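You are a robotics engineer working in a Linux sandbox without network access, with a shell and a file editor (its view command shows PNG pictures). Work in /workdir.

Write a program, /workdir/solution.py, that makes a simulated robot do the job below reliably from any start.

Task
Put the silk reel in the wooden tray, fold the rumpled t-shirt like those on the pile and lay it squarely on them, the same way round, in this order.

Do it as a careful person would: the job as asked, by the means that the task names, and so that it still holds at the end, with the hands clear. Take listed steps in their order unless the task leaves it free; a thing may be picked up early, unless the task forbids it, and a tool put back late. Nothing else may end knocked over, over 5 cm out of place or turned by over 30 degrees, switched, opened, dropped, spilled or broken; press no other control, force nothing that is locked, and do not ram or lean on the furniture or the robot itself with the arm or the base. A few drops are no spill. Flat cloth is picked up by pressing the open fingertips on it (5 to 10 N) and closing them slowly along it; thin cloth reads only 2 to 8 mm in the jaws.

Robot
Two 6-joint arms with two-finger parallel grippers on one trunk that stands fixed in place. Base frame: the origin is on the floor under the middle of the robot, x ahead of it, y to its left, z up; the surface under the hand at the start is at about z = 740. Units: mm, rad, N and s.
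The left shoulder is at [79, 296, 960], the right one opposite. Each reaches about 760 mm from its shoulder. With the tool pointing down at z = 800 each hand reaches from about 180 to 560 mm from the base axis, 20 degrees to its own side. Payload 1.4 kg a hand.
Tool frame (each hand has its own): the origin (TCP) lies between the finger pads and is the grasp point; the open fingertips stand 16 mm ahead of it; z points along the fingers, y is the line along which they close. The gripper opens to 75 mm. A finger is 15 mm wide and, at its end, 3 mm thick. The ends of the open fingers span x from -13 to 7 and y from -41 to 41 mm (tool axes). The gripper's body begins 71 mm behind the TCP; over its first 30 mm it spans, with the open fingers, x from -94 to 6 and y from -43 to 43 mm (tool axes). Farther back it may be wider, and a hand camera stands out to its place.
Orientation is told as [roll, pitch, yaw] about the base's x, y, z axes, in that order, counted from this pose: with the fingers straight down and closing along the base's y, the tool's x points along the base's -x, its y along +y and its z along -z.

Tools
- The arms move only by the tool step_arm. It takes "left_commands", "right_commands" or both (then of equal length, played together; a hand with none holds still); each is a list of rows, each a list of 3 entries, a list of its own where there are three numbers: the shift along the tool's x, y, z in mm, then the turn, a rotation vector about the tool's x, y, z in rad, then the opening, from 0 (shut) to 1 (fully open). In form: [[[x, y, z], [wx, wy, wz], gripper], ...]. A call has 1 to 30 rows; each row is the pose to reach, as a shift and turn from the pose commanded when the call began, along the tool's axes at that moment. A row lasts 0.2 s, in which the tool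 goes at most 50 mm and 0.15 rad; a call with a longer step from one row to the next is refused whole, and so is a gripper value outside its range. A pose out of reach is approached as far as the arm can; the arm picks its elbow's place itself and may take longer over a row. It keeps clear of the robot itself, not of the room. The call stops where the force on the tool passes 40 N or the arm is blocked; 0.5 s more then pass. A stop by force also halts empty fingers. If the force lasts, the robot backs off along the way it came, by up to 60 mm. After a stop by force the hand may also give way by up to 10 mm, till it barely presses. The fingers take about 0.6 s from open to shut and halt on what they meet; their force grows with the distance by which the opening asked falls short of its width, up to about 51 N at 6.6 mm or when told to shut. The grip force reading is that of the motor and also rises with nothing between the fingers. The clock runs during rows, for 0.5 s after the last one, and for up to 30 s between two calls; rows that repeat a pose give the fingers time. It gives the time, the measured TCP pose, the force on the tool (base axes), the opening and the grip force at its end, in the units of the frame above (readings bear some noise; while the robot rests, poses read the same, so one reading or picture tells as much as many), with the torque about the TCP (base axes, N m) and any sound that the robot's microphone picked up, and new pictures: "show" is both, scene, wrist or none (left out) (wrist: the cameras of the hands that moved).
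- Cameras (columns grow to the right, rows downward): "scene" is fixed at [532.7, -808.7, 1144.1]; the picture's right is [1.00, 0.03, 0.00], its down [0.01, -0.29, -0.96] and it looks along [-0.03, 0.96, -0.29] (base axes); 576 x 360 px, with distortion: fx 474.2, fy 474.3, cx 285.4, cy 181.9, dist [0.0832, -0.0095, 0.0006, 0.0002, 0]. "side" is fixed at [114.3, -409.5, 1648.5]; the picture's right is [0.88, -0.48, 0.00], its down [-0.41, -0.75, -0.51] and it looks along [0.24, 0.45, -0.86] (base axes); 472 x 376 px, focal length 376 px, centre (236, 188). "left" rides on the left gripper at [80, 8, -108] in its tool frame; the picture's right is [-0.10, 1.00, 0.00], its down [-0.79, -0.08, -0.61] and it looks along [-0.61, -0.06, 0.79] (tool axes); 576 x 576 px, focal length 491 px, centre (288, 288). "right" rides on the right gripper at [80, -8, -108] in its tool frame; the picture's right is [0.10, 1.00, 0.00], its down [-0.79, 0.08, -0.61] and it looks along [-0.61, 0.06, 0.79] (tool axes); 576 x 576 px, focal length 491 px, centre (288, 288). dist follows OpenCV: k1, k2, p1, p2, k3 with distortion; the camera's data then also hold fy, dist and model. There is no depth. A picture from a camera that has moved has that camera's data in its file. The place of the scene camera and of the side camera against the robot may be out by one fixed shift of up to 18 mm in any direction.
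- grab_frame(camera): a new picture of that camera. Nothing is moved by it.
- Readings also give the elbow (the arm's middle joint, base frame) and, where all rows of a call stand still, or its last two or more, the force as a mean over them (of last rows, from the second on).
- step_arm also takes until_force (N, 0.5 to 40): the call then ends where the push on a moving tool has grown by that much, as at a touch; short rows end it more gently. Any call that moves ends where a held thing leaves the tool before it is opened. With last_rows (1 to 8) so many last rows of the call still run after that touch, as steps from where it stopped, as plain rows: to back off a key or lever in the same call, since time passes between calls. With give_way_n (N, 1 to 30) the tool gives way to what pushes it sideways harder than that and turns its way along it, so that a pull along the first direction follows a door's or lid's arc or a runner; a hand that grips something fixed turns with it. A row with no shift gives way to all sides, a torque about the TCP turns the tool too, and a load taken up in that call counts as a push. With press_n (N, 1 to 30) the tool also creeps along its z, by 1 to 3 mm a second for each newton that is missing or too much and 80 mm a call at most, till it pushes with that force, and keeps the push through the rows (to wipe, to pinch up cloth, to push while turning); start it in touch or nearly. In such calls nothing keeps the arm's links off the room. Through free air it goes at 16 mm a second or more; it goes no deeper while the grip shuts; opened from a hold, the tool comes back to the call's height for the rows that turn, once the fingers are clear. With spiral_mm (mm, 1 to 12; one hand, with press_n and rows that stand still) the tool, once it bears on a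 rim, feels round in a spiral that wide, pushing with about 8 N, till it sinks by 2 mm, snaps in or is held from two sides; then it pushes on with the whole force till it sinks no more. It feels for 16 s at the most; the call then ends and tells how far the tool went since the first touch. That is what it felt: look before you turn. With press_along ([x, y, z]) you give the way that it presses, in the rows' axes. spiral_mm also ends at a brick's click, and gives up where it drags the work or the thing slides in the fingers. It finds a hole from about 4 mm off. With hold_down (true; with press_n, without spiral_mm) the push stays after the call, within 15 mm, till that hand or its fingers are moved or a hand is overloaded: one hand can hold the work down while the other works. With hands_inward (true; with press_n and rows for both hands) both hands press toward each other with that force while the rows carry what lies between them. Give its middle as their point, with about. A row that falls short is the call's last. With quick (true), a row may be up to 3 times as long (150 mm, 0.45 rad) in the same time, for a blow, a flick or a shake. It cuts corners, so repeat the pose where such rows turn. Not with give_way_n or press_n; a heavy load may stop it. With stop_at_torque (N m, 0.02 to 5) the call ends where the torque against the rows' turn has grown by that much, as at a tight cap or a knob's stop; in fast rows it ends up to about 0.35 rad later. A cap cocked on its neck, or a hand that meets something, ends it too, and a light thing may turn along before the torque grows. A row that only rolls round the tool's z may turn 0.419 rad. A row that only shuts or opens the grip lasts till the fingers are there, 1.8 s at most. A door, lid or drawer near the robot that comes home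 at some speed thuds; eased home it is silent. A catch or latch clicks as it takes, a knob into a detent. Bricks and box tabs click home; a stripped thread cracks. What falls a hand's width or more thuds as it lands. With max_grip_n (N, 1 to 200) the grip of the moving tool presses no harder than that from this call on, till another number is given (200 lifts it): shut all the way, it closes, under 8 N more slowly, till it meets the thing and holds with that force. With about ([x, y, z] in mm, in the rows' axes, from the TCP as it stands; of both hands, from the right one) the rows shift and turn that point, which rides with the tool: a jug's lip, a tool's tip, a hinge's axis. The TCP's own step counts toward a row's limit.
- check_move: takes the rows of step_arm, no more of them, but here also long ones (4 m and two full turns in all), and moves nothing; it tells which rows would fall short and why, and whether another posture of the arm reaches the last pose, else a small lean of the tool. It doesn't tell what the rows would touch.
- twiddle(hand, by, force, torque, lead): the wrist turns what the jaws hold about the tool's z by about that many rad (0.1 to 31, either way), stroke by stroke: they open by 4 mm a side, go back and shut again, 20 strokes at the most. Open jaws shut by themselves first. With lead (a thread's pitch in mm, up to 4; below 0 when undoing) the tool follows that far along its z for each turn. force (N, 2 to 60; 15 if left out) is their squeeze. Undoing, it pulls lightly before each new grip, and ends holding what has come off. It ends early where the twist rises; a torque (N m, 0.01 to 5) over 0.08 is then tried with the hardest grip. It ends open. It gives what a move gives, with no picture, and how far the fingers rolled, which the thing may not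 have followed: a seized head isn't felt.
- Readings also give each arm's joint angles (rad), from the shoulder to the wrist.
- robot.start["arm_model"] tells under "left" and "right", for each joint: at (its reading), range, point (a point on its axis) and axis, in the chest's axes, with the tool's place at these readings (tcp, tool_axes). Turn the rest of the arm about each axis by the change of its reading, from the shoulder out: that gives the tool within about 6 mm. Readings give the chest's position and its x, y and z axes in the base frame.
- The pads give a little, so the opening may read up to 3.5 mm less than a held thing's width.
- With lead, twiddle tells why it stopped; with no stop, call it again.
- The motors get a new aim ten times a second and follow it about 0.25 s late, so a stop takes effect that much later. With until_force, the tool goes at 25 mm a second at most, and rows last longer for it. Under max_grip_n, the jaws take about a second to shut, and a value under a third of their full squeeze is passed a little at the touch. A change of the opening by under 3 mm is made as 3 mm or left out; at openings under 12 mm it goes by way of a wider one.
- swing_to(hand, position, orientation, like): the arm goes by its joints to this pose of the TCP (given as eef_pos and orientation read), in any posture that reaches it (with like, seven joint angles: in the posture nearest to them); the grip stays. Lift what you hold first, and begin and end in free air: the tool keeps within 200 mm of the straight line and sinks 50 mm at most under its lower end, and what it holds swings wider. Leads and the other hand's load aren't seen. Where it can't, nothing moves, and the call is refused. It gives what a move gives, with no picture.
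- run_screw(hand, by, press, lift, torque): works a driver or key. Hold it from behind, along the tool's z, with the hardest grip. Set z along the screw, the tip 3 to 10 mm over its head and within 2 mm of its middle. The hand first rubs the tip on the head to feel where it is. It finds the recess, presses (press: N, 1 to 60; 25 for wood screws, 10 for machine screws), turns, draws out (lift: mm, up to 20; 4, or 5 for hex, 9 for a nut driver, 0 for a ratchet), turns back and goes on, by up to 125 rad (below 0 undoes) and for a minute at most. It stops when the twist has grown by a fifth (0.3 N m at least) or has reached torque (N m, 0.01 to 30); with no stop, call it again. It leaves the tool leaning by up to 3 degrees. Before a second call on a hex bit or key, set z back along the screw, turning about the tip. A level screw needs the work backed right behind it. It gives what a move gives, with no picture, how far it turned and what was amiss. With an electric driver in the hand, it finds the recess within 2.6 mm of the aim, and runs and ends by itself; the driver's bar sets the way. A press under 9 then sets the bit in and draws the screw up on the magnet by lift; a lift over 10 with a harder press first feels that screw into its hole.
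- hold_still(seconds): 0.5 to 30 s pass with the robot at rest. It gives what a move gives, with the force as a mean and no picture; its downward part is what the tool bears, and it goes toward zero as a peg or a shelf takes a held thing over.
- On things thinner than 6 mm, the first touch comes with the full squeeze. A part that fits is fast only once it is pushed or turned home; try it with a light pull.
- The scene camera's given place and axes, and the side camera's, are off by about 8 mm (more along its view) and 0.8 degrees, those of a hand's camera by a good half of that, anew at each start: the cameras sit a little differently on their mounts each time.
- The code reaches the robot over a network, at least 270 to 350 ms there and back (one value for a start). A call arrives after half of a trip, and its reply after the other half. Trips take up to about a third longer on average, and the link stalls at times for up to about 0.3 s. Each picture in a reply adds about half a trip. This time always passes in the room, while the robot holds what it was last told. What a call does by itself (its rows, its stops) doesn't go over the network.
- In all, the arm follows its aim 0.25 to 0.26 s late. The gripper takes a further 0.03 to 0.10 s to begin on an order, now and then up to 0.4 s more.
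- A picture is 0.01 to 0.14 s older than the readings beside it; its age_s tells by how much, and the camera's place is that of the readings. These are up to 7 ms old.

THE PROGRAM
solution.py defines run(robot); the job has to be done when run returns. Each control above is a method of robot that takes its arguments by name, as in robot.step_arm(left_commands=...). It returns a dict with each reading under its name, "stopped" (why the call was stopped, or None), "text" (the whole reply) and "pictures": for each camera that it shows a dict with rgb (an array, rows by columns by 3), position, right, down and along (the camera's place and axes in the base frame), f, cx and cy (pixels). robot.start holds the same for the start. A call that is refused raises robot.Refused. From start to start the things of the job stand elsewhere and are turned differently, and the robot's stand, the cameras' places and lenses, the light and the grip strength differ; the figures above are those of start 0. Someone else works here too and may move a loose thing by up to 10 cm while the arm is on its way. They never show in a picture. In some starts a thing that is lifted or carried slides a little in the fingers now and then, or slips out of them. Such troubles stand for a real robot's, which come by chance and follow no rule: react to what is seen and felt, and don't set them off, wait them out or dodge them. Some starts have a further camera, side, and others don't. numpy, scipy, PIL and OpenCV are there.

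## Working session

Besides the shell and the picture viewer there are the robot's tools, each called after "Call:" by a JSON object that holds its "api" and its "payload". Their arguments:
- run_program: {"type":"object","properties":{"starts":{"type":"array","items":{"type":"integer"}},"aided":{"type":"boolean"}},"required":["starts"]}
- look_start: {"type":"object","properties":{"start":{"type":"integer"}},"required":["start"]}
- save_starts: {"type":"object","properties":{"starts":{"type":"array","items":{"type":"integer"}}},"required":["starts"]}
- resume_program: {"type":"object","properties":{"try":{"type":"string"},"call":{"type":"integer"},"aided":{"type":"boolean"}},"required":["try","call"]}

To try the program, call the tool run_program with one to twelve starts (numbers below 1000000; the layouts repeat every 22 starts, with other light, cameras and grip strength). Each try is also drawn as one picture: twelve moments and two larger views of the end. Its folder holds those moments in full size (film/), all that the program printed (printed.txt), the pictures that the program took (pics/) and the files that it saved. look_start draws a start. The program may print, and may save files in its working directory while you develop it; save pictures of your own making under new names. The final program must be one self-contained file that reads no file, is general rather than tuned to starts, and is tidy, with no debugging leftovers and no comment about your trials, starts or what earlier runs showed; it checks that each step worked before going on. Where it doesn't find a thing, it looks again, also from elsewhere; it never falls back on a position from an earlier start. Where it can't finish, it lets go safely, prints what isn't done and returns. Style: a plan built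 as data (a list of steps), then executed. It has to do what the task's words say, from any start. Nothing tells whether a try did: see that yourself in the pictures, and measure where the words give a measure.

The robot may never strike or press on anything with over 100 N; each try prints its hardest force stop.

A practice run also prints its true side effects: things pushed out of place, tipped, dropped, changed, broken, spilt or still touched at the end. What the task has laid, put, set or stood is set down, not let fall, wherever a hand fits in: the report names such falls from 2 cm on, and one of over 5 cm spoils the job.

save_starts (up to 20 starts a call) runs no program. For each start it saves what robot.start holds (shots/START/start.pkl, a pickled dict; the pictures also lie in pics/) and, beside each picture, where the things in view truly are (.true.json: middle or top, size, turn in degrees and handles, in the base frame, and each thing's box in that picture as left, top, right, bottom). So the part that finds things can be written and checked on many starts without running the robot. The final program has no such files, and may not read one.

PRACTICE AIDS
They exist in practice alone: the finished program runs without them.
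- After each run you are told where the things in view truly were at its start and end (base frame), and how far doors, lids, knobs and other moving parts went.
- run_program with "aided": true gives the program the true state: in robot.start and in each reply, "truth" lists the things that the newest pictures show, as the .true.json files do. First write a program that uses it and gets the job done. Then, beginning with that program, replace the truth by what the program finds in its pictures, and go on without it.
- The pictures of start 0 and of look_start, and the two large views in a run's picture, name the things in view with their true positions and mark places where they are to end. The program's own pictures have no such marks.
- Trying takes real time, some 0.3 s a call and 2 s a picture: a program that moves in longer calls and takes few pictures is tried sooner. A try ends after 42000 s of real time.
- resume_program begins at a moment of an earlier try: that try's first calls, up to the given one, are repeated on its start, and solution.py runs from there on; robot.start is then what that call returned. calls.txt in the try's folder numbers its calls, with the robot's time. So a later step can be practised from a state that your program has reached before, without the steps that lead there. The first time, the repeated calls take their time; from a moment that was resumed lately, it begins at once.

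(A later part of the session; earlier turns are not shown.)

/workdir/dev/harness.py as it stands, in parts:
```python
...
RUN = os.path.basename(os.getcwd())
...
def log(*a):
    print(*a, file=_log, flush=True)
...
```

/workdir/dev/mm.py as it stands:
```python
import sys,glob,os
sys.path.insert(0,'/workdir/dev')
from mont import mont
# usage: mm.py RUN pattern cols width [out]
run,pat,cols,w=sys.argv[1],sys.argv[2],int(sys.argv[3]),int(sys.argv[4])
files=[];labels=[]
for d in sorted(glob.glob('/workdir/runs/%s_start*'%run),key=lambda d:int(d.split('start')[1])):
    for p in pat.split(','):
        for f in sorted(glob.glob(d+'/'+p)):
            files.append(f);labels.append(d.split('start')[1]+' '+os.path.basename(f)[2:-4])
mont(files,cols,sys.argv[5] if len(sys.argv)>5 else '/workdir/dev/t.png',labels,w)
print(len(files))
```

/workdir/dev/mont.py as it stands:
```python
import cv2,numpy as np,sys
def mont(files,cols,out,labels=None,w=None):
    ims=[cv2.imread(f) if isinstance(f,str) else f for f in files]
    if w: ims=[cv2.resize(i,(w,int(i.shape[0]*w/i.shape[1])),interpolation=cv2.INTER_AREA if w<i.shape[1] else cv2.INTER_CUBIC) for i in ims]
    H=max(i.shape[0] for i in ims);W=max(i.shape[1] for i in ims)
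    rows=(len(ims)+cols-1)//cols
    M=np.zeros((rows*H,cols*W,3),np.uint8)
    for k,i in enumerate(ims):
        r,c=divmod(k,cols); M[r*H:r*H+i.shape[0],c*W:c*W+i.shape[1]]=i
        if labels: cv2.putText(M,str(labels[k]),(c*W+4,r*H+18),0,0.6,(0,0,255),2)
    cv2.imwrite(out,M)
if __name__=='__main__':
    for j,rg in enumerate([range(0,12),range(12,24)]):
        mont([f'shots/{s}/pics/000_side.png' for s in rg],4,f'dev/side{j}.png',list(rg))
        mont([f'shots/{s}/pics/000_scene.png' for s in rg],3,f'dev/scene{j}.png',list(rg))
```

Call:
{"api": "run_program", "payload": {"starts": [9,31,53,75,16,38,60,4,26,48,8,21], "aided": true}}

```text
start 9: the program ran to its end; ended at 192 s after 107 calls; force stops 0; side effects: none; picture: runs/014_start9/film.png
truly, at the start (base frame, mm): silk reel middle [542.0, -431.0, 761.0], turned -139.0 degrees; wooden tray top [340.0, 280.0, 744.0], turned -100.0 degrees; rumpled t-shirt middle [365.0, -30.0, 748.0], its own corners (two of the hem, then the upper outer ends) [[290.0, 121.0, 742.0], [167.0, -103.0, 742.0], [412.0, -268.0, 743.0], [418.0, 170.0, 741.0]], the middle of its top edge [540.0, -35.0, 742.0], 67% lying open; folded yellow t-shirt middle [338.0, -417.0, 771.0], turned -89.0 degrees; folded yellow t-shirt middle [349.0, -424.0, 750.0], turned -91.0 degrees; wooden tray middle [340.0, 280.0, 750.0], turned -100.0 degrees; shoulder piece middle [222.0, -705.0, 753.0], turned -77.0 degrees; neck disc middle [319.0, -705.0, 744.0], turned -90.0 degrees
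truly, at the end (base frame, mm): silk reel middle [542.0, -431.0, 761.0], turned -139.0 degrees; wooden tray top [340.0, 280.0, 744.0], turned -100.0 degrees; rumpled t-shirt middle [301.0, -395.0, 783.0], its own corners (two of the hem, then the upper outer ends) [[438.0, -373.0, 792.0], [437.0, -453.0, 793.0], [258.0, -335.0, 782.0], [142.0, -303.0, 750.0]], the middle of its top edge [375.0, -316.0, 768.0], 40% lying open; folded yellow t-shirt middle [338.0, -417.0, 771.0], turned -89.0 degrees; folded yellow t-shirt middle [349.0, -424.0, 750.0], turned -91.0 degrees; wooden tray middle [340.0, 280.0, 750.0], turned -100.0 degrees; neck disc middle [319.0, -705.0, 744.0], turned -90.0 degrees

start 31: the program ran to its end; ended at 211 s after 109 calls; force stops 0; side effects: none; picture: runs/014_start31/film.png
truly, at the start (base frame, mm): silk reel middle [542.0, -431.0, 761.0], turned -139.0 degrees; wooden tray top [340.0, 280.0, 744.0], turned -100.0 degrees; rumpled t-shirt middle [365.0, -30.0, 748.0], its own corners (two of the hem, then the upper outer ends) [[290.0, 121.0, 742.0], [167.0, -103.0, 742.0], [412.0, -268.0, 743.0], [418.0, 170.0, 741.0]], the middle of its top edge [540.0, -35.0, 742.0], 67% lying open; folded yellow t-shirt middle [338.0, -417.0, 771.0], turned -89.0 degrees; folded yellow t-shirt middle [349.0, -424.0, 750.0], turned -91.0 degrees; wooden tray middle [340.0, 280.0, 750.0], turned -100.0 degrees; shoulder piece middle [222.0, -705.0, 753.0], turned -77.0 degrees; neck disc middle [319.0, -705.0, 744.0], turned -90.0 degrees
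truly, at the end (base frame, mm): silk reel middle [542.0, -431.0, 761.0], turned -139.0 degrees; wooden tray top [340.0, 280.0, 744.0], turned -100.0 degrees; rumpled t-shirt middle [361.0, -352.0, 785.0], its own corners (two of the hem, then the upper outer ends) [[586.0, -328.0, 745.0], [502.0, -374.0, 742.0], [220.0, -416.0, 784.0], [314.0, -379.0, 783.0]], the middle of its top edge [207.0, -292.0, 744.0], 30% lying open; folded yellow t-shirt middle [338.0, -417.0, 771.0], turned -89.0 degrees; folded yellow t-shirt middle [349.0, -424.0, 750.0], turned -91.0 degrees; wooden tray middle [340.0, 280.0, 750.0], turned -100.0 degrees; neck disc middle [319.0, -705.0, 744.0], turned -90.0 degrees

start 53: the program ran to its end; ended at 166 s after 92 calls; force stops 0; side effects: ct top is still touched; picture: runs/014_start53/film.png
truly, at the start (base frame, mm): silk reel middle [542.0, -431.0, 761.0], turned -139.0 degrees; wooden tray top [340.0, 280.0, 744.0], turned -100.0 degrees; rumpled t-shirt middle [365.0, -30.0, 748.0], its own corners (two of the hem, then the upper outer ends) [[290.0, 121.0, 742.0], [167.0, -103.0, 742.0], [412.0, -268.0, 743.0], [418.0, 170.0, 741.0]], the middle of its top edge [540.0, -35.0, 742.0], 67% lying open; folded yellow t-shirt middle [338.0, -417.0, 771.0], turned -89.0 degrees; folded yellow t-shirt middle [349.0, -424.0, 750.0], turned -91.0 degrees; shoulder piece middle [222.0, -705.0, 753.0], turned -77.0 degrees; wooden tray middle [340.0, 280.0, 750.0], turned -100.0 degrees; neck disc middle [319.0, -705.0, 744.0], turned -90.0 degrees
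truly, at the end (base frame, mm): silk reel middle [542.0, -431.0, 761.0], turned -139.0 degrees; wooden tray top [340.0, 280.0, 744.0], turned -100.0 degrees; rumpled t-shirt middle [550.0, -40.0, 753.0], its own corners (two of the hem, then the upper outer ends) [[586.0, 59.0, 750.0], [625.0, 16.0, 745.0], [518.0, -5.0, 765.0], [483.0, -60.0, 752.0]], the middle of its top edge [608.0, 35.0, 766.0], 26% lying open; wooden tray middle [340.0, 280.0, 750.0], turned -100.0 degrees

start 75: the program ran to its end; ended at 204 s after 107 calls; force stops 0; side effects: none; picture: runs/014_start75/film.png
truly, at the start (base frame, mm): silk reel middle [542.0, -431.0, 761.0], turned -139.0 degrees; wooden tray top [340.0, 280.0, 744.0], turned -100.0 degrees; rumpled t-shirt middle [365.0, -30.0, 748.0], its own corners (two of the hem, then the upper outer ends) [[290.0, 121.0, 742.0], [167.0, -103.0, 742.0], [412.0, -268.0, 743.0], [418.0, 170.0, 741.0]], the middle of its top edge [540.0, -35.0, 742.0], 67% lying open; folded yellow t-shirt middle [338.0, -417.0, 771.0], turned -89.0 degrees; folded yellow t-shirt middle [349.0, -424.0, 750.0], turned -91.0 degrees; wooden tray middle [340.0, 280.0, 750.0], turned -100.0 degrees
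truly, at the end (base frame, mm): silk reel middle [542.0, -431.0, 761.0], turned -139.0 degrees; wooden tray top [340.0, 280.0, 744.0], turned -100.0 degrees; rumpled t-shirt middle [312.0, -443.0, 803.0], its own corners (two of the hem, then the upper outer ends) [[424.0, -399.0, 792.0], [425.0, -454.0, 791.0], [271.0, -456.0, 827.0], [251.0, -407.0, 806.0]], the middle of its top edge [347.0, -509.0, 828.0], 24% lying open; folded yellow t-shirt middle [338.0, -417.0, 771.0], turned -89.0 degrees; folded yellow t-shirt middle [349.0, -424.0, 750.0], turned -91.0 degrees; wooden tray middle [340.0, 280.0, 750.0], turned -100.0 degrees; shoulder piece middle [222.0, -705.0, 753.0], turned -77.0 degrees; neck disc middle [319.0, -705.0, 744.0], turned -90.0 degrees

start 16: the program ran to its end; ended at 200 s after 109 calls; force stops 0; side effects: none; picture: runs/014_start16/film.png
truly, at the start (base frame, mm): silk reel middle [577.0, -325.0, 761.0], turned -42.0 degrees; wooden tray top [349.0, 303.0, 744.0], turned -107.0 degrees; rumpled t-shirt middle [424.0, -47.0, 748.0], its own corners (two of the hem, then the upper outer ends) [[344.0, 101.0, 742.0], [229.0, -127.0, 742.0], [480.0, -284.0, 743.0], [471.0, 154.0, 741.0]], the middle of its top edge [599.0, -46.0, 742.0], 67% lying open; folded yellow t-shirt middle [338.0, -417.0, 771.0], turned -89.0 degrees; folded yellow t-shirt middle [349.0, -424.0, 750.0], turned -91.0 degrees; wooden tray middle [349.0, 303.0, 750.0], turned -107.0 degrees
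truly, at the end (base frame, mm): silk reel middle [577.0, -325.0, 761.0], turned -42.0 degrees; wooden tray top [349.0, 303.0, 744.0], turned -107.0 degrees; rumpled t-shirt middle [363.0, -315.0, 778.0], its own corners (two of the hem, then the upper outer ends) [[590.0, -326.0, 784.0], [444.0, -374.0, 784.0], [228.0, -320.0, 741.0], [279.0, -312.0, 820.0]], the middle of its top edge [207.0, -325.0, 751.0], 30% lying open; folded yellow t-shirt middle [338.0, -417.0, 771.0], turned -89.0 degrees; folded yellow t-shirt middle [349.0, -424.0, 750.0], turned -91.0 degrees; wooden tray middle [349.0, 303.0, 750.0], turned -107.0 degrees

start 38: the program ran to its end; ended at 202 s after 108 calls; force stops 0; side effects: none; picture: runs/014_start38/film.png
truly, at the start (base frame, mm): silk reel middle [577.0, -325.0, 761.0], turned -42.0 degrees; wooden tray top [349.0, 303.0, 744.0], turned -107.0 degrees; rumpled t-shirt middle [424.0, -47.0, 748.0], its own corners (two of the hem, then the upper outer ends) [[344.0, 101.0, 742.0], [229.0, -127.0, 742.0], [480.0, -284.0, 743.0], [471.0, 154.0, 741.0]], the middle of its top edge [599.0, -46.0, 742.0], 67% lying open; folded yellow t-shirt middle [338.0, -417.0, 771.0], turned -89.0 degrees; wooden tray middle [349.0, 303.0, 750.0], turned -107.0 degrees; folded yellow t-shirt middle [349.0, -424.0, 750.0], turned -91.0 degrees; shoulder piece middle [222.0, -705.0, 753.0], turned -77.0 degrees
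truly, at the end (base frame, mm): silk reel middle [577.0, -325.0, 761.0], turned -42.0 degrees; wooden tray top [349.0, 303.0, 744.0], turned -107.0 degrees; rumpled t-shirt middle [348.0, -472.0, 799.0], its own corners (two of the hem, then the upper outer ends) [[422.0, -407.0, 790.0], [429.0, -444.0, 792.0], [306.0, -477.0, 825.0], [365.0, -430.0, 798.0]], the middle of its top edge [394.0, -527.0, 832.0], 25% lying open; folded yellow t-shirt middle [338.0, -417.0, 771.0], turned -89.0 degrees; folded yellow t-shirt middle [349.0, -424.0, 750.0], turned -91.0 degrees; wooden tray middle [349.0, 303.0, 750.0], turned -107.0 degrees; shoulder piece middle [222.0, -705.0, 753.0], turned -77.0 degrees

start 60: the program ran to its end; ended at 186 s after 107 calls; force stops 0; side effects: none; picture: runs/014_start60/film.png
truly, at the start (base frame, mm): silk reel middle [577.0, -325.0, 761.0], turned -42.0 degrees; wooden tray top [349.0, 303.0, 744.0], turned -107.0 degrees; rumpled t-shirt middle [424.0, -47.0, 748.0], its own corners (two of the hem, then the upper outer ends) [[344.0, 101.0, 742.0], [229.0, -127.0, 742.0], [480.0, -284.0, 743.0], [471.0, 154.0, 741.0]], the middle of its top edge [599.0, -46.0, 742.0], 67% lying open; folded yellow t-shirt middle [338.0, -417.0, 771.0], turned -89.0 degrees; folded yellow t-shirt middle [349.0, -424.0, 750.0], turned -91.0 degrees; wooden tray middle [349.0, 303.0, 750.0], turned -107.0 degrees
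truly, at the end (base frame, mm): silk reel middle [577.0, -325.0, 761.0], turned -42.0 degrees; wooden tray top [349.0, 303.0, 744.0], turned -107.0 degrees; rumpled t-shirt middle [311.0, -411.0, 797.0], its own corners (two of the hem, then the upper outer ends) [[317.0, -533.0, 742.0], [432.0, -480.0, 783.0], [315.0, -346.0, 787.0], [251.0, -290.0, 766.0]], the middle of its top edge [399.0, -315.0, 775.0], 28% lying open; folded yellow t-shirt middle [338.0, -417.0, 771.0], turned -89.0 degrees; folded yellow t-shirt middle [349.0, -424.0, 750.0], turned -91.0 degrees; wooden tray middle [349.0, 303.0, 750.0], turned -107.0 degrees

start 4: the program ran to its end; ended at 188 s after 107 calls; force stops 0; side effects: none; picture: runs/014_start4/film.png
truly, at the start (base frame, mm): silk reel middle [546.0, -260.0, 761.0], turned -134.0 degrees; wooden tray top [341.0, 524.0, 744.0], turned -113.0 degrees; rumpled t-shirt middle [418.0, 123.0, 748.0], its own corners (two of the hem, then the upper outer ends) [[343.0, 274.0, 742.0], [220.0, 50.0, 742.0], [465.0, -115.0, 743.0], [471.0, 323.0, 741.0]], the middle of its top edge [593.0, 118.0, 742.0], 67% lying open; folded yellow t-shirt middle [338.0, -267.0, 771.0], turned -89.0 degrees; folded yellow t-shirt middle [349.0, -274.0, 750.0], turned -91.0 degrees; neck disc middle [319.0, -555.0, 744.0], turned -90.0 degrees; shoulder piece middle [222.0, -555.0, 753.0], turned -77.0 degrees; wooden tray middle [341.0, 524.0, 750.0], turned -113.0 degrees
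truly, at the end (base frame, mm): silk reel middle [546.0, -260.0, 761.0], turned -134.0 degrees; wooden tray top [341.0, 524.0, 744.0], turned -113.0 degrees; rumpled t-shirt middle [275.0, -306.0, 787.0], its own corners (two of the hem, then the upper outer ends) [[307.0, -350.0, 783.0], [354.0, -385.0, 742.0], [202.0, -333.0, 800.0], [370.0, -118.0, 741.0]], the middle of its top edge [363.0, -350.0, 784.0], 33% lying open; folded yellow t-shirt middle [338.0, -267.0, 771.0], turned -89.0 degrees; folded yellow t-shirt middle [349.0, -275.0, 750.0], turned -91.0 degrees; wooden tray middle [341.0, 524.0, 750.0], turned -113.0 degrees; shoulder piece middle [222.0, -555.0, 753.0], turned -77.0 degrees

start 26: the program ran to its end; ended at 186 s after 107 calls; force stops 0; side effects: none; picture: runs/014_start26/film.png
truly, at the start (base frame, mm): silk reel middle [546.0, -260.0, 761.0], turned -134.0 degrees; wooden tray top [341.0, 524.0, 744.0], turned -113.0 degrees; rumpled t-shirt middle [418.0, 123.0, 748.0], its own corners (two of the hem, then the upper outer ends) [[343.0, 274.0, 742.0], [220.0, 50.0, 742.0], [465.0, -115.0, 743.0], [471.0, 323.0, 741.0]], the middle of its top edge [593.0, 118.0, 742.0], 67% lying open; folded yellow t-shirt middle [338.0, -267.0, 771.0], turned -89.0 degrees; folded yellow t-shirt middle [349.0, -274.0, 750.0], turned -91.0 degrees; neck disc middle [319.0, -555.0, 744.0], turned -90.0 degrees; shoulder piece middle [222.0, -555.0, 753.0], turned -77.0 degrees; wooden tray middle [341.0, 524.0, 750.0], turned -113.0 degrees
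truly, at the end (base frame, mm): silk reel middle [546.0, -260.0, 761.0], turned -134.0 degrees; wooden tray top [341.0, 524.0, 744.0], turned -113.0 degrees; rumpled t-shirt middle [295.0, -252.0, 789.0], its own corners (two of the hem, then the upper outer ends) [[357.0, -143.0, 765.0], [378.0, -180.0, 793.0], [315.0, -377.0, 741.0], [284.0, -208.0, 795.0]], the middle of its top edge [402.0, -305.0, 783.0], 34% lying open; folded yellow t-shirt middle [338.0, -251.0, 771.0], turned -94.0 degrees; folded yellow t-shirt middle [349.0, -275.0, 750.0], turned -92.0 degrees; wooden tray middle [341.0, 524.0, 750.0], turned -113.0 degrees; shoulder piece middle [222.0, -555.0, 753.0], turned -77.0 degrees

start 48: the program ran to its end; ended at 179 s after 107 calls; force stops 0; side effects: none; picture: runs/014_start48/film.png
truly, at the start (base frame, mm): silk reel middle [546.0, -260.0, 761.0], turned -134.0 degrees; wooden tray top [341.0, 524.0, 744.0], turned -113.0 degrees; rumpled t-shirt middle [418.0, 123.0, 748.0], its own corners (two of the hem, then the upper outer ends) [[343.0, 274.0, 742.0], [220.0, 50.0, 742.0], [465.0, -115.0, 743.0], [471.0, 323.0, 741.0]], the middle of its top edge [593.0, 118.0, 742.0], 67% lying open; folded yellow t-shirt middle [338.0, -267.0, 771.0], turned -89.0 degrees; folded yellow t-shirt middle [349.0, -274.0, 750.0], turned -91.0 degrees; neck disc middle [319.0, -555.0, 744.0], turned -90.0 degrees; shoulder piece middle [222.0, -555.0, 753.0], turned -77.0 degrees; wooden tray middle [341.0, 524.0, 750.0], turned -113.0 degrees
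truly, at the end (base frame, mm): silk reel middle [546.0, -260.0, 761.0], turned -134.0 degrees; wooden tray top [341.0, 524.0, 744.0], turned -113.0 degrees; rumpled t-shirt middle [312.0, -284.0, 797.0], its own corners (two of the hem, then the upper outer ends) [[401.0, -269.0, 792.0], [378.0, -315.0, 791.0], [279.0, -248.0, 805.0], [275.0, -190.0, 788.0]], the middle of its top edge [416.0, -298.0, 785.0], 24% lying open; folded yellow t-shirt middle [340.0, -253.0, 771.0], turned -95.0 degrees; folded yellow t-shirt middle [349.0, -275.0, 750.0], turned -92.0 degrees; wooden tray middle [341.0, 524.0, 750.0], turned -113.0 degrees; shoulder piece middle [222.0, -555.0, 753.0], turned -77.0 degrees; neck disc middle [319.0, -555.0, 744.0], turned -90.0 degrees

start 8: the program ran to its end; ended at 188 s after 108 calls; force stops 0; side effects: none; picture: runs/014_start8/film.png
truly, at the start (base frame, mm): silk reel middle [541.0, -316.0, 761.0], turned -96.0 degrees; wooden tray top [375.0, 476.0, 744.0], turned -111.0 degrees; rumpled t-shirt middle [399.0, 170.0, 748.0], its own corners (two of the hem, then the upper outer ends) [[303.0, 308.0, 742.0], [214.0, 69.0, 742.0], [479.0, -59.0, 742.0], [424.0, 375.0, 741.0]], the middle of its top edge [573.0, 189.0, 742.0], 67% lying open; neck disc middle [319.0, -505.0, 744.0], turned -90.0 degrees; shoulder piece middle [222.0, -505.0, 753.0], turned -77.0 degrees; folded yellow t-shirt middle [338.0, -217.0, 771.0], turned -89.0 degrees; folded yellow t-shirt middle [349.0, -224.0, 750.0], turned -91.0 degrees; form slice middle [418.0, -622.0, 753.0], turned -97.0 degrees; wooden tray middle [375.0, 476.0, 750.0], turned -111.0 degrees
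truly, at the end (base frame, mm): silk reel middle [541.0, -316.0, 761.0], turned -96.0 degrees; wooden tray top [375.0, 476.0, 744.0], turned -111.0 degrees; rumpled t-shirt middle [302.0, -189.0, 791.0], its own corners (two of the hem, then the upper outer ends) [[444.0, -174.0, 794.0], [430.0, -250.0, 797.0], [276.0, -116.0, 786.0], [312.0, -138.0, 786.0]], the middle of its top edge [365.0, -107.0, 766.0], 31% lying open; folded yellow t-shirt middle [338.0, -217.0, 771.0], turned -89.0 degrees; folded yellow t-shirt middle [349.0, -224.0, 750.0], turned -91.0 degrees; wooden tray middle [375.0, 476.0, 750.0], turned -111.0 degrees; shoulder piece middle [222.0, -505.0, 753.0], turned -77.0 degrees; neck disc middle [319.0, -505.0, 744.0], turned -90.0 degrees

start 21: the program ran to its end; ended at 208 s after 108 calls; force stops 0; side effects: none; picture: runs/014_start21/film.png
truly, at the start (base frame, mm): silk reel middle [589.0, -356.0, 761.0], turned 42.0 degrees; wooden tray top [424.0, 320.0, 744.0], turned -117.0 degrees; rumpled t-shirt middle [491.0, -80.0, 748.0], its own corners (two of the hem, then the upper outer ends) [[390.0, 54.0, 742.0], [310.0, -188.0, 742.0], [581.0, -306.0, 743.0], [508.0, 126.0, 741.0]], the middle of its top edge [665.0, -54.0, 742.0], 67% lying open; folded yellow t-shirt middle [388.0, -467.0, 771.0], turned -89.0 degrees; folded yellow t-shirt middle [399.0, -474.0, 750.0], turned -91.0 degrees; wooden tray middle [424.0, 320.0, 750.0], turned -117.0 degrees
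truly, at the end (base frame, mm): silk reel middle [589.0, -356.0, 761.0], turned 42.0 degrees; wooden tray top [424.0, 320.0, 744.0], turned -117.0 degrees; rumpled t-shirt middle [338.0, -335.0, 773.0], its own corners (two of the hem, then the upper outer ends) [[496.0, -388.0, 767.0], [352.0, -309.0, 761.0], [304.0, -356.0, 744.0], [306.0, -355.0, 771.0]], the middle of its top edge [330.0, -268.0, 741.0], 18% lying open; folded yellow t-shirt middle [388.0, -467.0, 771.0], turned -89.0 degrees; folded yellow t-shirt middle [399.0, -474.0, 750.0], turned -91.0 degrees; wooden tray middle [424.0, 320.0, 750.0], turned -117.0 degrees
```

```bash
cd /workdir/dev; python3 mm.py 014 'o_*' 8 250; for s in 9 4 38; do echo == $s; grep -v '^#\|grab_' ../runs/014_start$s/log.txt | sed 's/np.float64//g' | cut -c1-170 | tail -27; done
```

```text
47
== 9
   a hemL hemR sleeveR sleeveL neck [[-215, -151], [-180, 42], [126, -53], [106, -230], [208, 0]] top 764.0
edge [ -4.3 103.3]
tip [ 114.1 -249.8] low [  33.8 -200.9] corner [-216.6 -169.4]
   touch B r off [-2.1  0.2  4.3] ang [32.  6.] w 32.2 l off [-2.8 -0.8 -1.1] ang [30. 19.] w 31.5
   B r off [ 0.9 -5.5  4.2] ang [32.  6.] w 2.1 l off [-0.6 -4.  -1.4] ang [30. 19.] w 2.1
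   folded l off [-1.2  2.2 -0.8] ang [33. 24.] w 2.1 r off [-2.   0.2 -0.3] ang [31. -3.] w 2.1
strip a -220..222 [-107 80] [-104 88] [-100 90] [-90 91]
   b hemL hemR sleeveR sleeveL neck [[-206, -45], [-184, 15], [123, -62], [112, 23], [207, -7]] top 785.0
shoulders {'left': ((201.9935388083141), (-91.98096830545713)), 'right': ((206.87727083216075), (90.85031779423366))} hem -213.47786541406816
   touch S l off [-2.8  2.6  2.1] ang [-59.  27.] w 35.9 r off [-0.4 -2.   1.3] ang [-57.   0.] w 35.9
   S l off [-4.5  2.1  1.9] ang [-59.  27.] w 0.0 r off [8.  2.8 1.1] ang [-57.   1.] w 2.6
drag to 254.91327023430557 length 389.91327023430557
   dragged l off [ 0.3  2.1 -1. ] ang [-61.  27.] w 0.0 r off [0.9 0.2 0.3] ang [-56.  -5.] w 2.6
   dragged hemL hemR sleeveR sleeveL neck [[-91, -18], [-73, 47], [234, -23], [201, 41], [284, 38]] top 880.0
   folded l off [-2.3  0.  -0.5] ang [-60.  44.] w 0.0 r off [-2.3 -1.3  0.9] ang [-57.   6.] w 2.6
   folded hemL hemR sleeveR sleeveL neck [[-102, -24], [-96, 43], [32, -22], [80, 14], [-16, 71]] top 803.0
half a -170..99 [0 107] [-80 123] [-68 134] [-48 140]
   c hemL hemR sleeveR sleeveL neck [[-132, -24], [-126, 43], [5, -23], [52, 14], [-43, 68]] top 802.0
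corners {'left': ((-130.9568105340021), (-86.39146432986531)), 'right': ((-162.09743771152787), (117.60442558006419))}
   touch D l off [ 1.2 -1.6 -0.7] ang [33. 11.] w 43.7 r off [-0.6 -0.4  2.8] ang [30. 42.] w 43.9
   D l off [ 6.2 -8.6 -0.6] ang [33. 11.] w 2.1 r off [-3.8  7.6  1.9] ang [31. 42.] w 3.9
held {'left': array([-189.9,  -94. ]), 'right': array([-221.,   94.])}
   hang l off [ 0.5 -0.1 -0.1] ang [31. 22.] w 2.1 r off [-1.3  1.3 -5.8] ang [32. 40.] w 3.6
   over l off [ 2.3  0.2 -1.2] ang [-11.  28.] w 2.1 r off [-0.6  3.6 -1.7] ang [-7.  9.] w 3.4
   laid l off [-0.8 -2.1  8.4] ang [ 1. 46.] w 2.1 r off [-4.1  1.5 -1.3] ang [ 1. 15.] w 3.4
   end hemL hemR sleeveR sleeveL neck [[100, 44], [99, -36], [-80, 82], [-196, 114], [37, 101]] top 822.0
box [[98.0, 100.0], [-196.0, 114.0], [-76.0, -100.0], [123.0, -81.0]]
== 4
   a hemL hemR sleeveR sleeveL neck [[-215, -135], [-211, 54], [112, -59], [122, -225], [215, 16]] top 761.0
edge [ -4.1 101.4]
tip [ 126.6 -242.3] low [  30.9 -195.2] corner [-220.9 -169.2]
   touch B r off [-0.6 -0.9 -0.8] ang [32. 10.] w 32.3 l off [-1.5 -1.7 -0.4] ang [31. 21.] w 32.3
   B r off [ 0.9 -5.3 -1.1] ang [32. 10.] w 0.0 l off [ 0.2 -4.6 -0.5] ang [31. 21.] w 2.2
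   folded l off [2.7 1.3 7.4] ang [33. 25.] w 2.2 r off [1.5 1.5 0.3] ang [31. -2.] w 0.0
strip a -237..216 [-104 89] [-114 91] [-208 86] [-151 88]
   b hemL hemR sleeveR sleeveL neck [[-208, -46], [-216, 28], [112, -70], [99, -227], [210, 6]] top 766.0
shoulders {'left': ((159.43629158248143), (-174.27166245590945)), 'right': ((200.9635102236247), (87.35891894997563))} hem -225.0909094438511
   touch S l off [-0.4 -0.   1.6] ang [-58.   2.] w 32.3 r off [ 0.5 -1.8 -1. ] ang [-57.   4.] w 32.5
   S l off [4.2 2.9 1.5] ang [-58.   1.] w 2.4 r off [ 6.8  2.2 -1.1] ang [-57.   4.] w 1.9
drag to 248.29081034690415 length 383.29081034690415
   dragged l off [ 5.4 -0.7  3.4] ang [-59.   7.] w 2.2 r off [0.8 0.6 1.2] ang [-57.   0.] w 1.9
   dragged hemL hemR sleeveR sleeveL neck [[-77, -65], [-78, 26], [210, -75], [204, -209], [284, 5]] top 894.0
   folded l off [-2.5  1.4  0.2] ang [-56.  20.] w 2.2 r off [-2.8 -2.6 -1.5] ang [-59.  21.] w 1.7
   folded hemL hemR sleeveR sleeveL neck [[-98, -51], [-82, 41], [81, -16], [-37, -190], [-34, 8]] top 802.0
half a -144..74 [-183 88] [-206 90] [-199 83] [-184 67]
   c hemL hemR sleeveR sleeveL neck [[-125, -43], [-112, 41], [53, -15], [-63, -191], [-84, 16]] top 799.0
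corners {'left': ((-113.02415692688572), (-204.3250073659751)), 'right': ((-113.85096523946757), (92.7067579731269))}
   touch D l off [-1.7  1.6 -2.3] ang [33.  0.] w 43.7 r off [0.9 1.9 2.4] ang [32. 35.] w 43.5
   D l off [ 1.7 -2.6 -2.5] ang [33.  1.] w 2.4 r off [-2.2  6.5  2.4] ang [33. 35.] w 7.1
held {'left': array([-150. , -140.5]), 'right': array([-150.9,  140.5])}
   hang l off [ 0.8 -1.8  0.6] ang [30. 15.] w 2.4 r off [-3.6  0.4 -3.8] ang [33. 28.] w 2.6
   over l off [-2.1  0.3 -1.9] ang [-3. 17.] w 2.4 r off [1.7 3.4 4.7] ang [-5. 10.] w 2.4
   laid l off [-1.8 -2.4  0.9] ang [ 2. 19.] w 2.4 r off [-1.8  1.2 -2.3] ang [ 1. 14.] w 2.4
   end hemL hemR sleeveR sleeveL neck [[-31, -83], [16, -118], [-136, -66], [32, 149], [25, -83]] top 824.0
box [[-59.0, 139.0], [-165.0, -105.0], [29.0, -156.0], [49.0, 120.0]]
== 38
tip [ 151.3 -250.3] low [ -59.5 -180.8] corner [-198.3 -191.9]
   touch B r off [-1.5 -0.4 -0.6] ang [32. -1.] w 32.2 l off [-0.6  1.  -3.9] ang [50. -3.] w 31.7
   B r off [-0.5 -4.3 -0. ] ang [32. -1.] w 2.3 l off [ 2.9 -1.6 -3.7] ang [50. -4.] w 2.3
   folded l off [1.1 0.9 1. ] ang [52. 13.] w 2.1 r off [0.7 2.4 0.9] ang [31.  2.] w 2.3
   JUMP 0.95 (np.int64(0), np.int64(1), np.int64(2)) 6 [[52, 30, 18, 17, 17, 16], [-35, -21, -5, 0, -1, -3], [-12, -9, -7, -5, -3, -1]]
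58 CHECK left hand would fall short: row 3 (row 3: the arm would meet the other arm; short by 23.0 mm and 0.07 rad; another posture of the arm reaches the last pose)
strip a -228..236 [-109 63] [-104 82] [-98 84] [-91 95]
   b hemL hemR sleeveR sleeveL neck [[-206, -14], [-228, 18], [116, -55], [117, 56], [202, 13]] top 770.0
shoulders {'left': ((222.03745732329034), (-92.59257415507385)), 'right': ((204.80970671861743), (94.8064295339846))} hem -213.96014254842768
   touch S l off [-2.9  0.6 -1.7] ang [-37.  18.] w 35.9 r off [ 1.6 -0.7 -4.3] ang [-39. -11.] w 36.1
   S l off [-1.9  4.2 -1.7] ang [-37.  17.] w 0.0 r off [ 2.3  3.  -3.9] ang [-39. -12.] w 4.1
drag to 264.38372456938157 length 399.38372456938157
   dragged l off [-0.1  2.2 -3.9] ang [-41.  22.] w 0.0 r off [-2.4  0.6 -2.2] ang [-43. -10.] w 3.9
   dragged hemL hemR sleeveR sleeveL neck [[-92, 21], [-115, 49], [233, -9], [193, 49], [275, 63]] top 880.0
   folded l off [-3.1  1.8 -2.2] ang [-48.  48.] w 0.0 r off [ 0.3 -0.3  4.5] ang [-46.  13.] w 3.9
   folded hemL hemR sleeveR sleeveL neck [[-107, 13], [-134, 38], [25, 14], [-34, 6], [-39, 91]] top 793.0
half a -165..94 [-16 89] [-85 99] [-64 119] [-53 124]
   c hemL hemR sleeveR sleeveL neck [[-137, 13], [-163, 37], [-2, 13], [-63, 6], [-67, 91]] top 792.0
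corners {'left': ((-119.09534314371646), (-89.30221442152103)), 'right': ((-141.69077976221868), (99.63700952053328))}
   touch D l off [-1.6  0.5 -5.3] ang [57. -4.] w 53.6 r off [-4.  -0.4 -3.5] ang [53. 49.] w 53.8
   D l off [ 9.8 -5.7 -5.3] ang [57. -4.] w 6.4 r off [-14.2   7.2  -3.1] ang [55. 49.] w 8.3
held {'left': array([-184.2,  -76.9]), 'right': array([-206.8,   76.9])}
   hang l off [ 8.3 -1.2  1. ] ang [ 8. 24.] w 3.5 r off [-11.    6.2 -11.9] ang [99. 42.] w 7.6
   over l off [ 3.  -2.4  6. ] ang [-50.  56.] w 3.5 r off [-3.5  9.4 -0.1] ang [38.  9.] w 7.4
   laid l off [-1.8 -5.4  9.4] ang [-45.  59.] w 3.5 r off [-3.4  6.7 -0.4] ang [47. 19.] w 7.4
   end hemL hemR sleeveR sleeveL neck [[84, 10], [91, -27], [-32, -60], [27, -13], [56, -110]] top 854.0
box [[93.0, 88.0], [-109.0, -25.0], [-15.0, -147.0], [131.0, -48.0]]
```

View /workdir/dev/t.png

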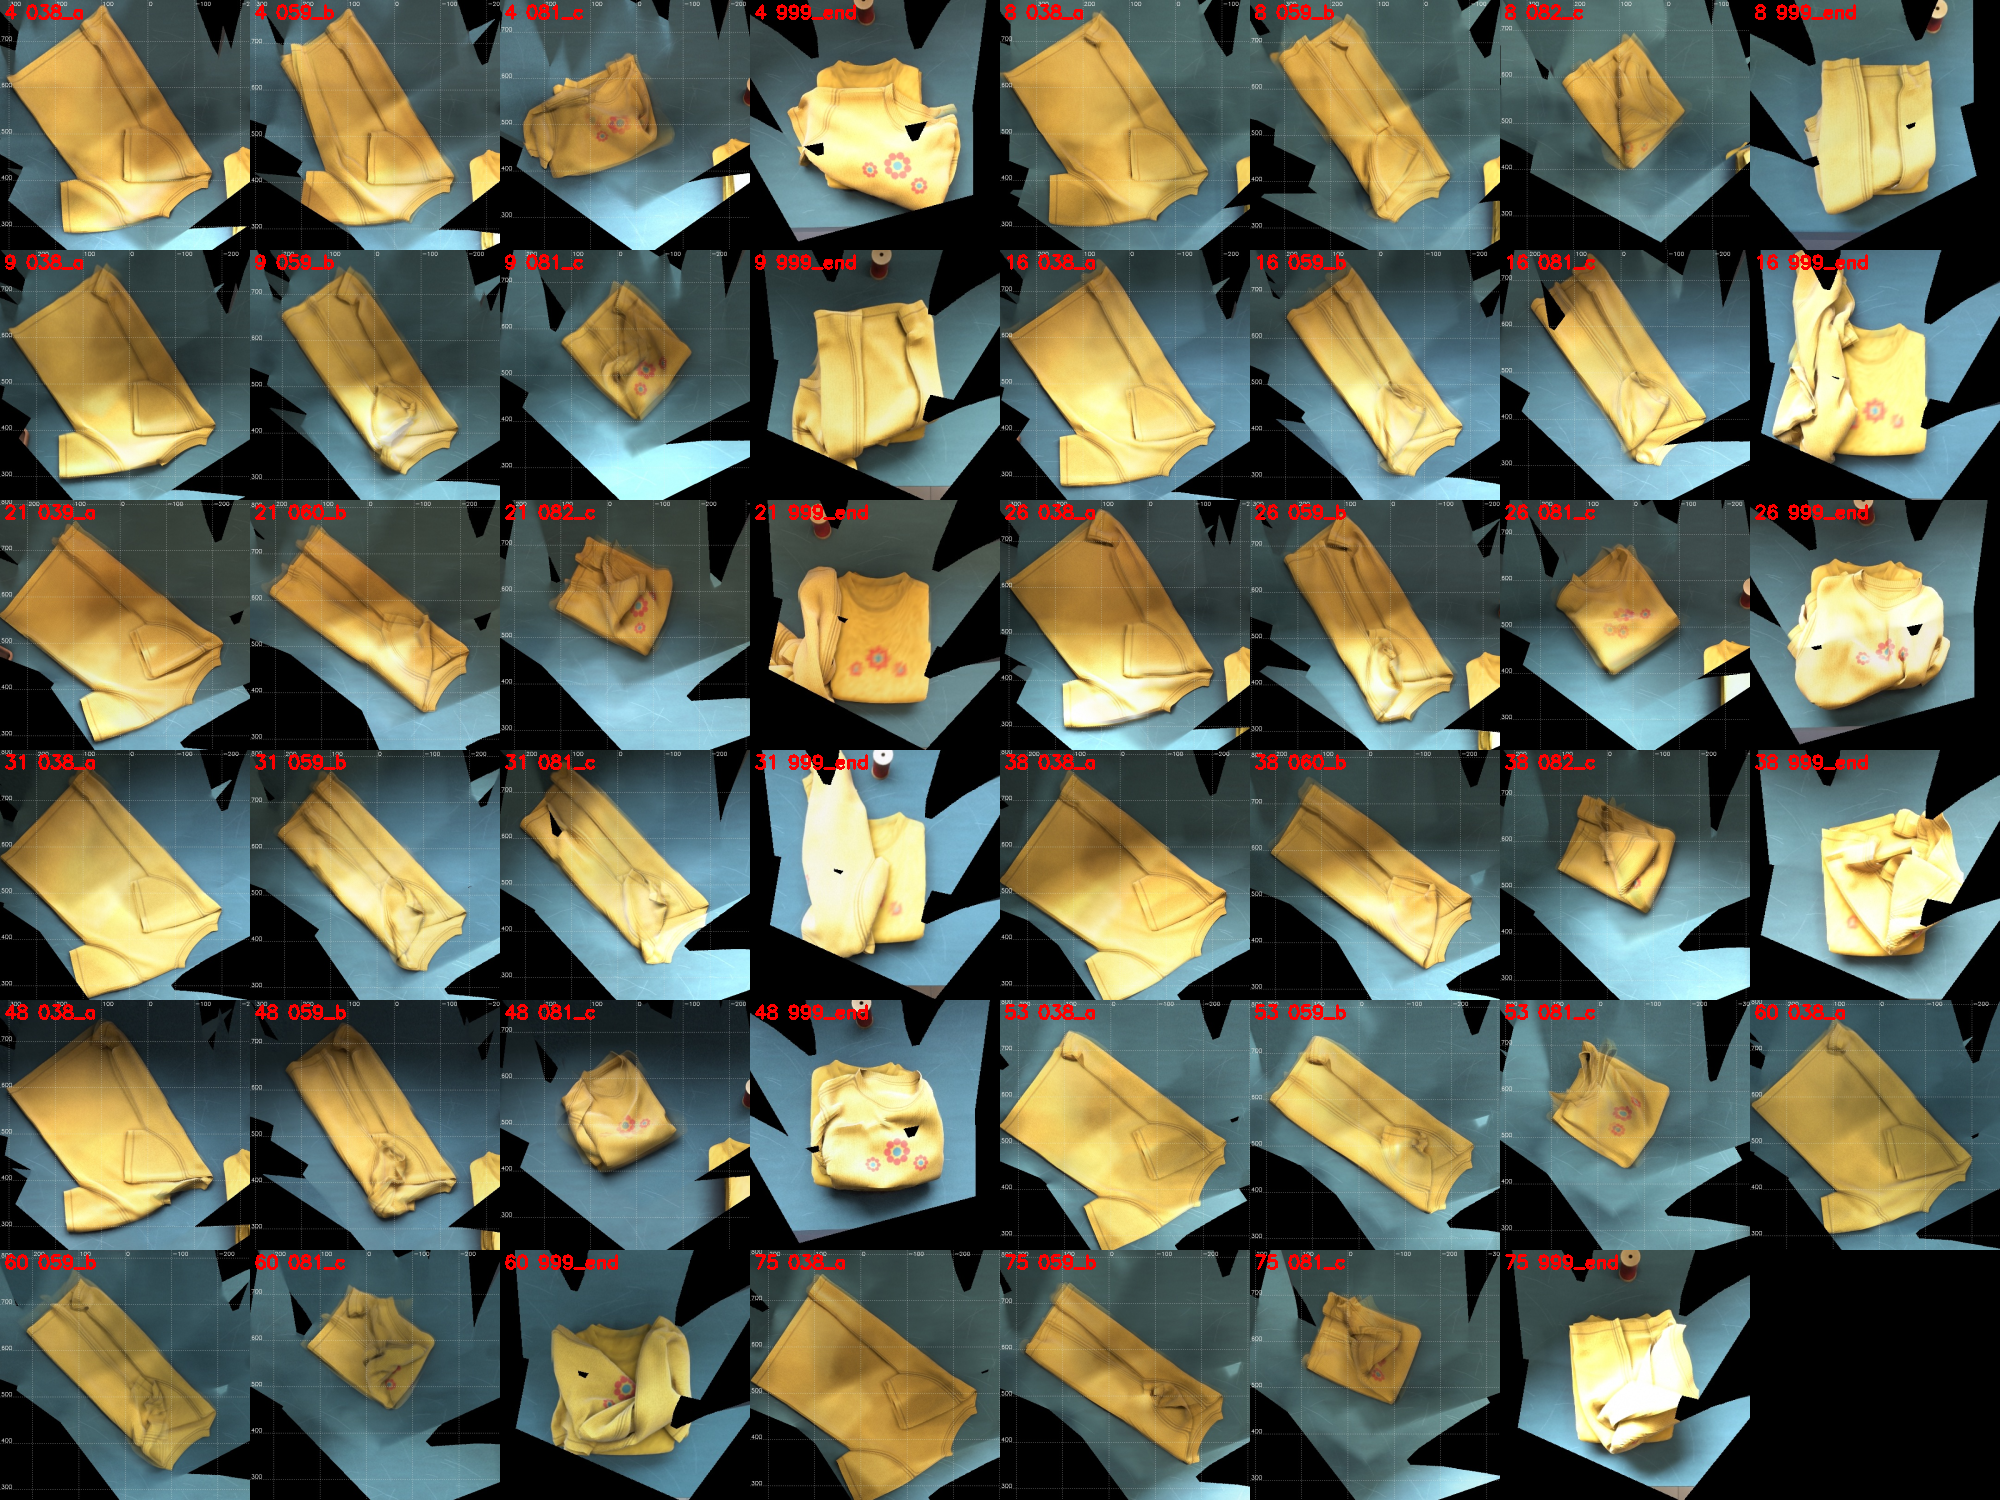

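```bash
cd /workdir/dev; cat > zs.py <<'E'
# zoomed, upright crops of the ortho shots: zs.py RUN label [cols] [a0 a1 u0 u1]
import sys,glob,re,cv2,numpy as np
run,label=sys.argv[1:3];cols=int(sys.argv[3]);a0,a1,u0,u1=map(int,sys.argv[4:8]);k=float(sys.argv[8]) if len(sys.argv)>8 else 1
ims=[]
for d in sorted(glob.glob('/workdir/runs/%s_start*'%run),key=lambda d:int(d.split('start')[1])):
    t=open(d+'/log.txt').read();m=re.search(r'place (-?\d+)',t)
    for f in [f for l in label.split(',') for f in sorted(glob.glob(d+'/o_*_%s.jpg'%l))]:
        im=cv2.imread(f);phi=np.radians(float(m.group(1)));al=np.array([np.cos(phi),np.sin(phi)]);ac=np.array([-al[1],al[0]])
        A,U=np.meshgrid(np.arange(a1,a0,-1/k),np.arange(u1,u0,-1/k),indexing='ij');P=A[...,None]*al+U[...,None]*ac
        o=cv2.remap(im,(270-P[...,1]).astype('f4'),(270-P[...,0]).astype('f4'),cv2.INTER_CUBIC)
        cv2.putText(o,d.split('start')[1]+' '+re.sub(r"[ ']",'',t.split('\n')[0])[:34],(2,14),0,.45,(0,0,255),1);ims.append(o)
ims+=[ims[0]*0]*(-len(ims)%cols)
cv2.imwrite('/workdir/dev/t.png',np.vstack([np.hstack(ims[i:i+cols]) for i in range(0,len(ims),cols)]))
E
python3 zs.py 014 b 6 -245 250 -125 135 1.25; grep -h '   B r\|   S l' ../runs/014_start{4,8,9,16,21,26,31,38,48,53,60,75}/log.txt | awk '{printf "%s %s ", $1, $NF; for(i=2;i<NF;i++) if($i=="w") printf "%s", $(i+1); printf " | "} END{print ""}'
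```

```text
B 2.2 0.02.2 | S 1.9 2.41.9 | B 2.2 2.02.2 | S 1.8 0.01.8 | B 2.1 2.12.1 | S 2.6 0.02.6 | B 2.3 5.22.3 | S 0.0 0.00.0 | B 5.0 2.95.0 | S 5.0 0.05.0 | B 2.2 1.92.2 | S 2.4 1.92.4 | B 5.2 2.85.2 | S 0.0 0.00.0 | B 2.3 2.32.3 | S 4.1 0.04.1 | B 2.2 1.82.2 | S 1.8 1.81.8 | B 2.4 2.42.4 | S 3.1 1.83.1 | B 2.8 2.42.8 | S 1.6 0.01.6 | B 2.3 4.52.3 | S 6.8 0.06.8 | 
```

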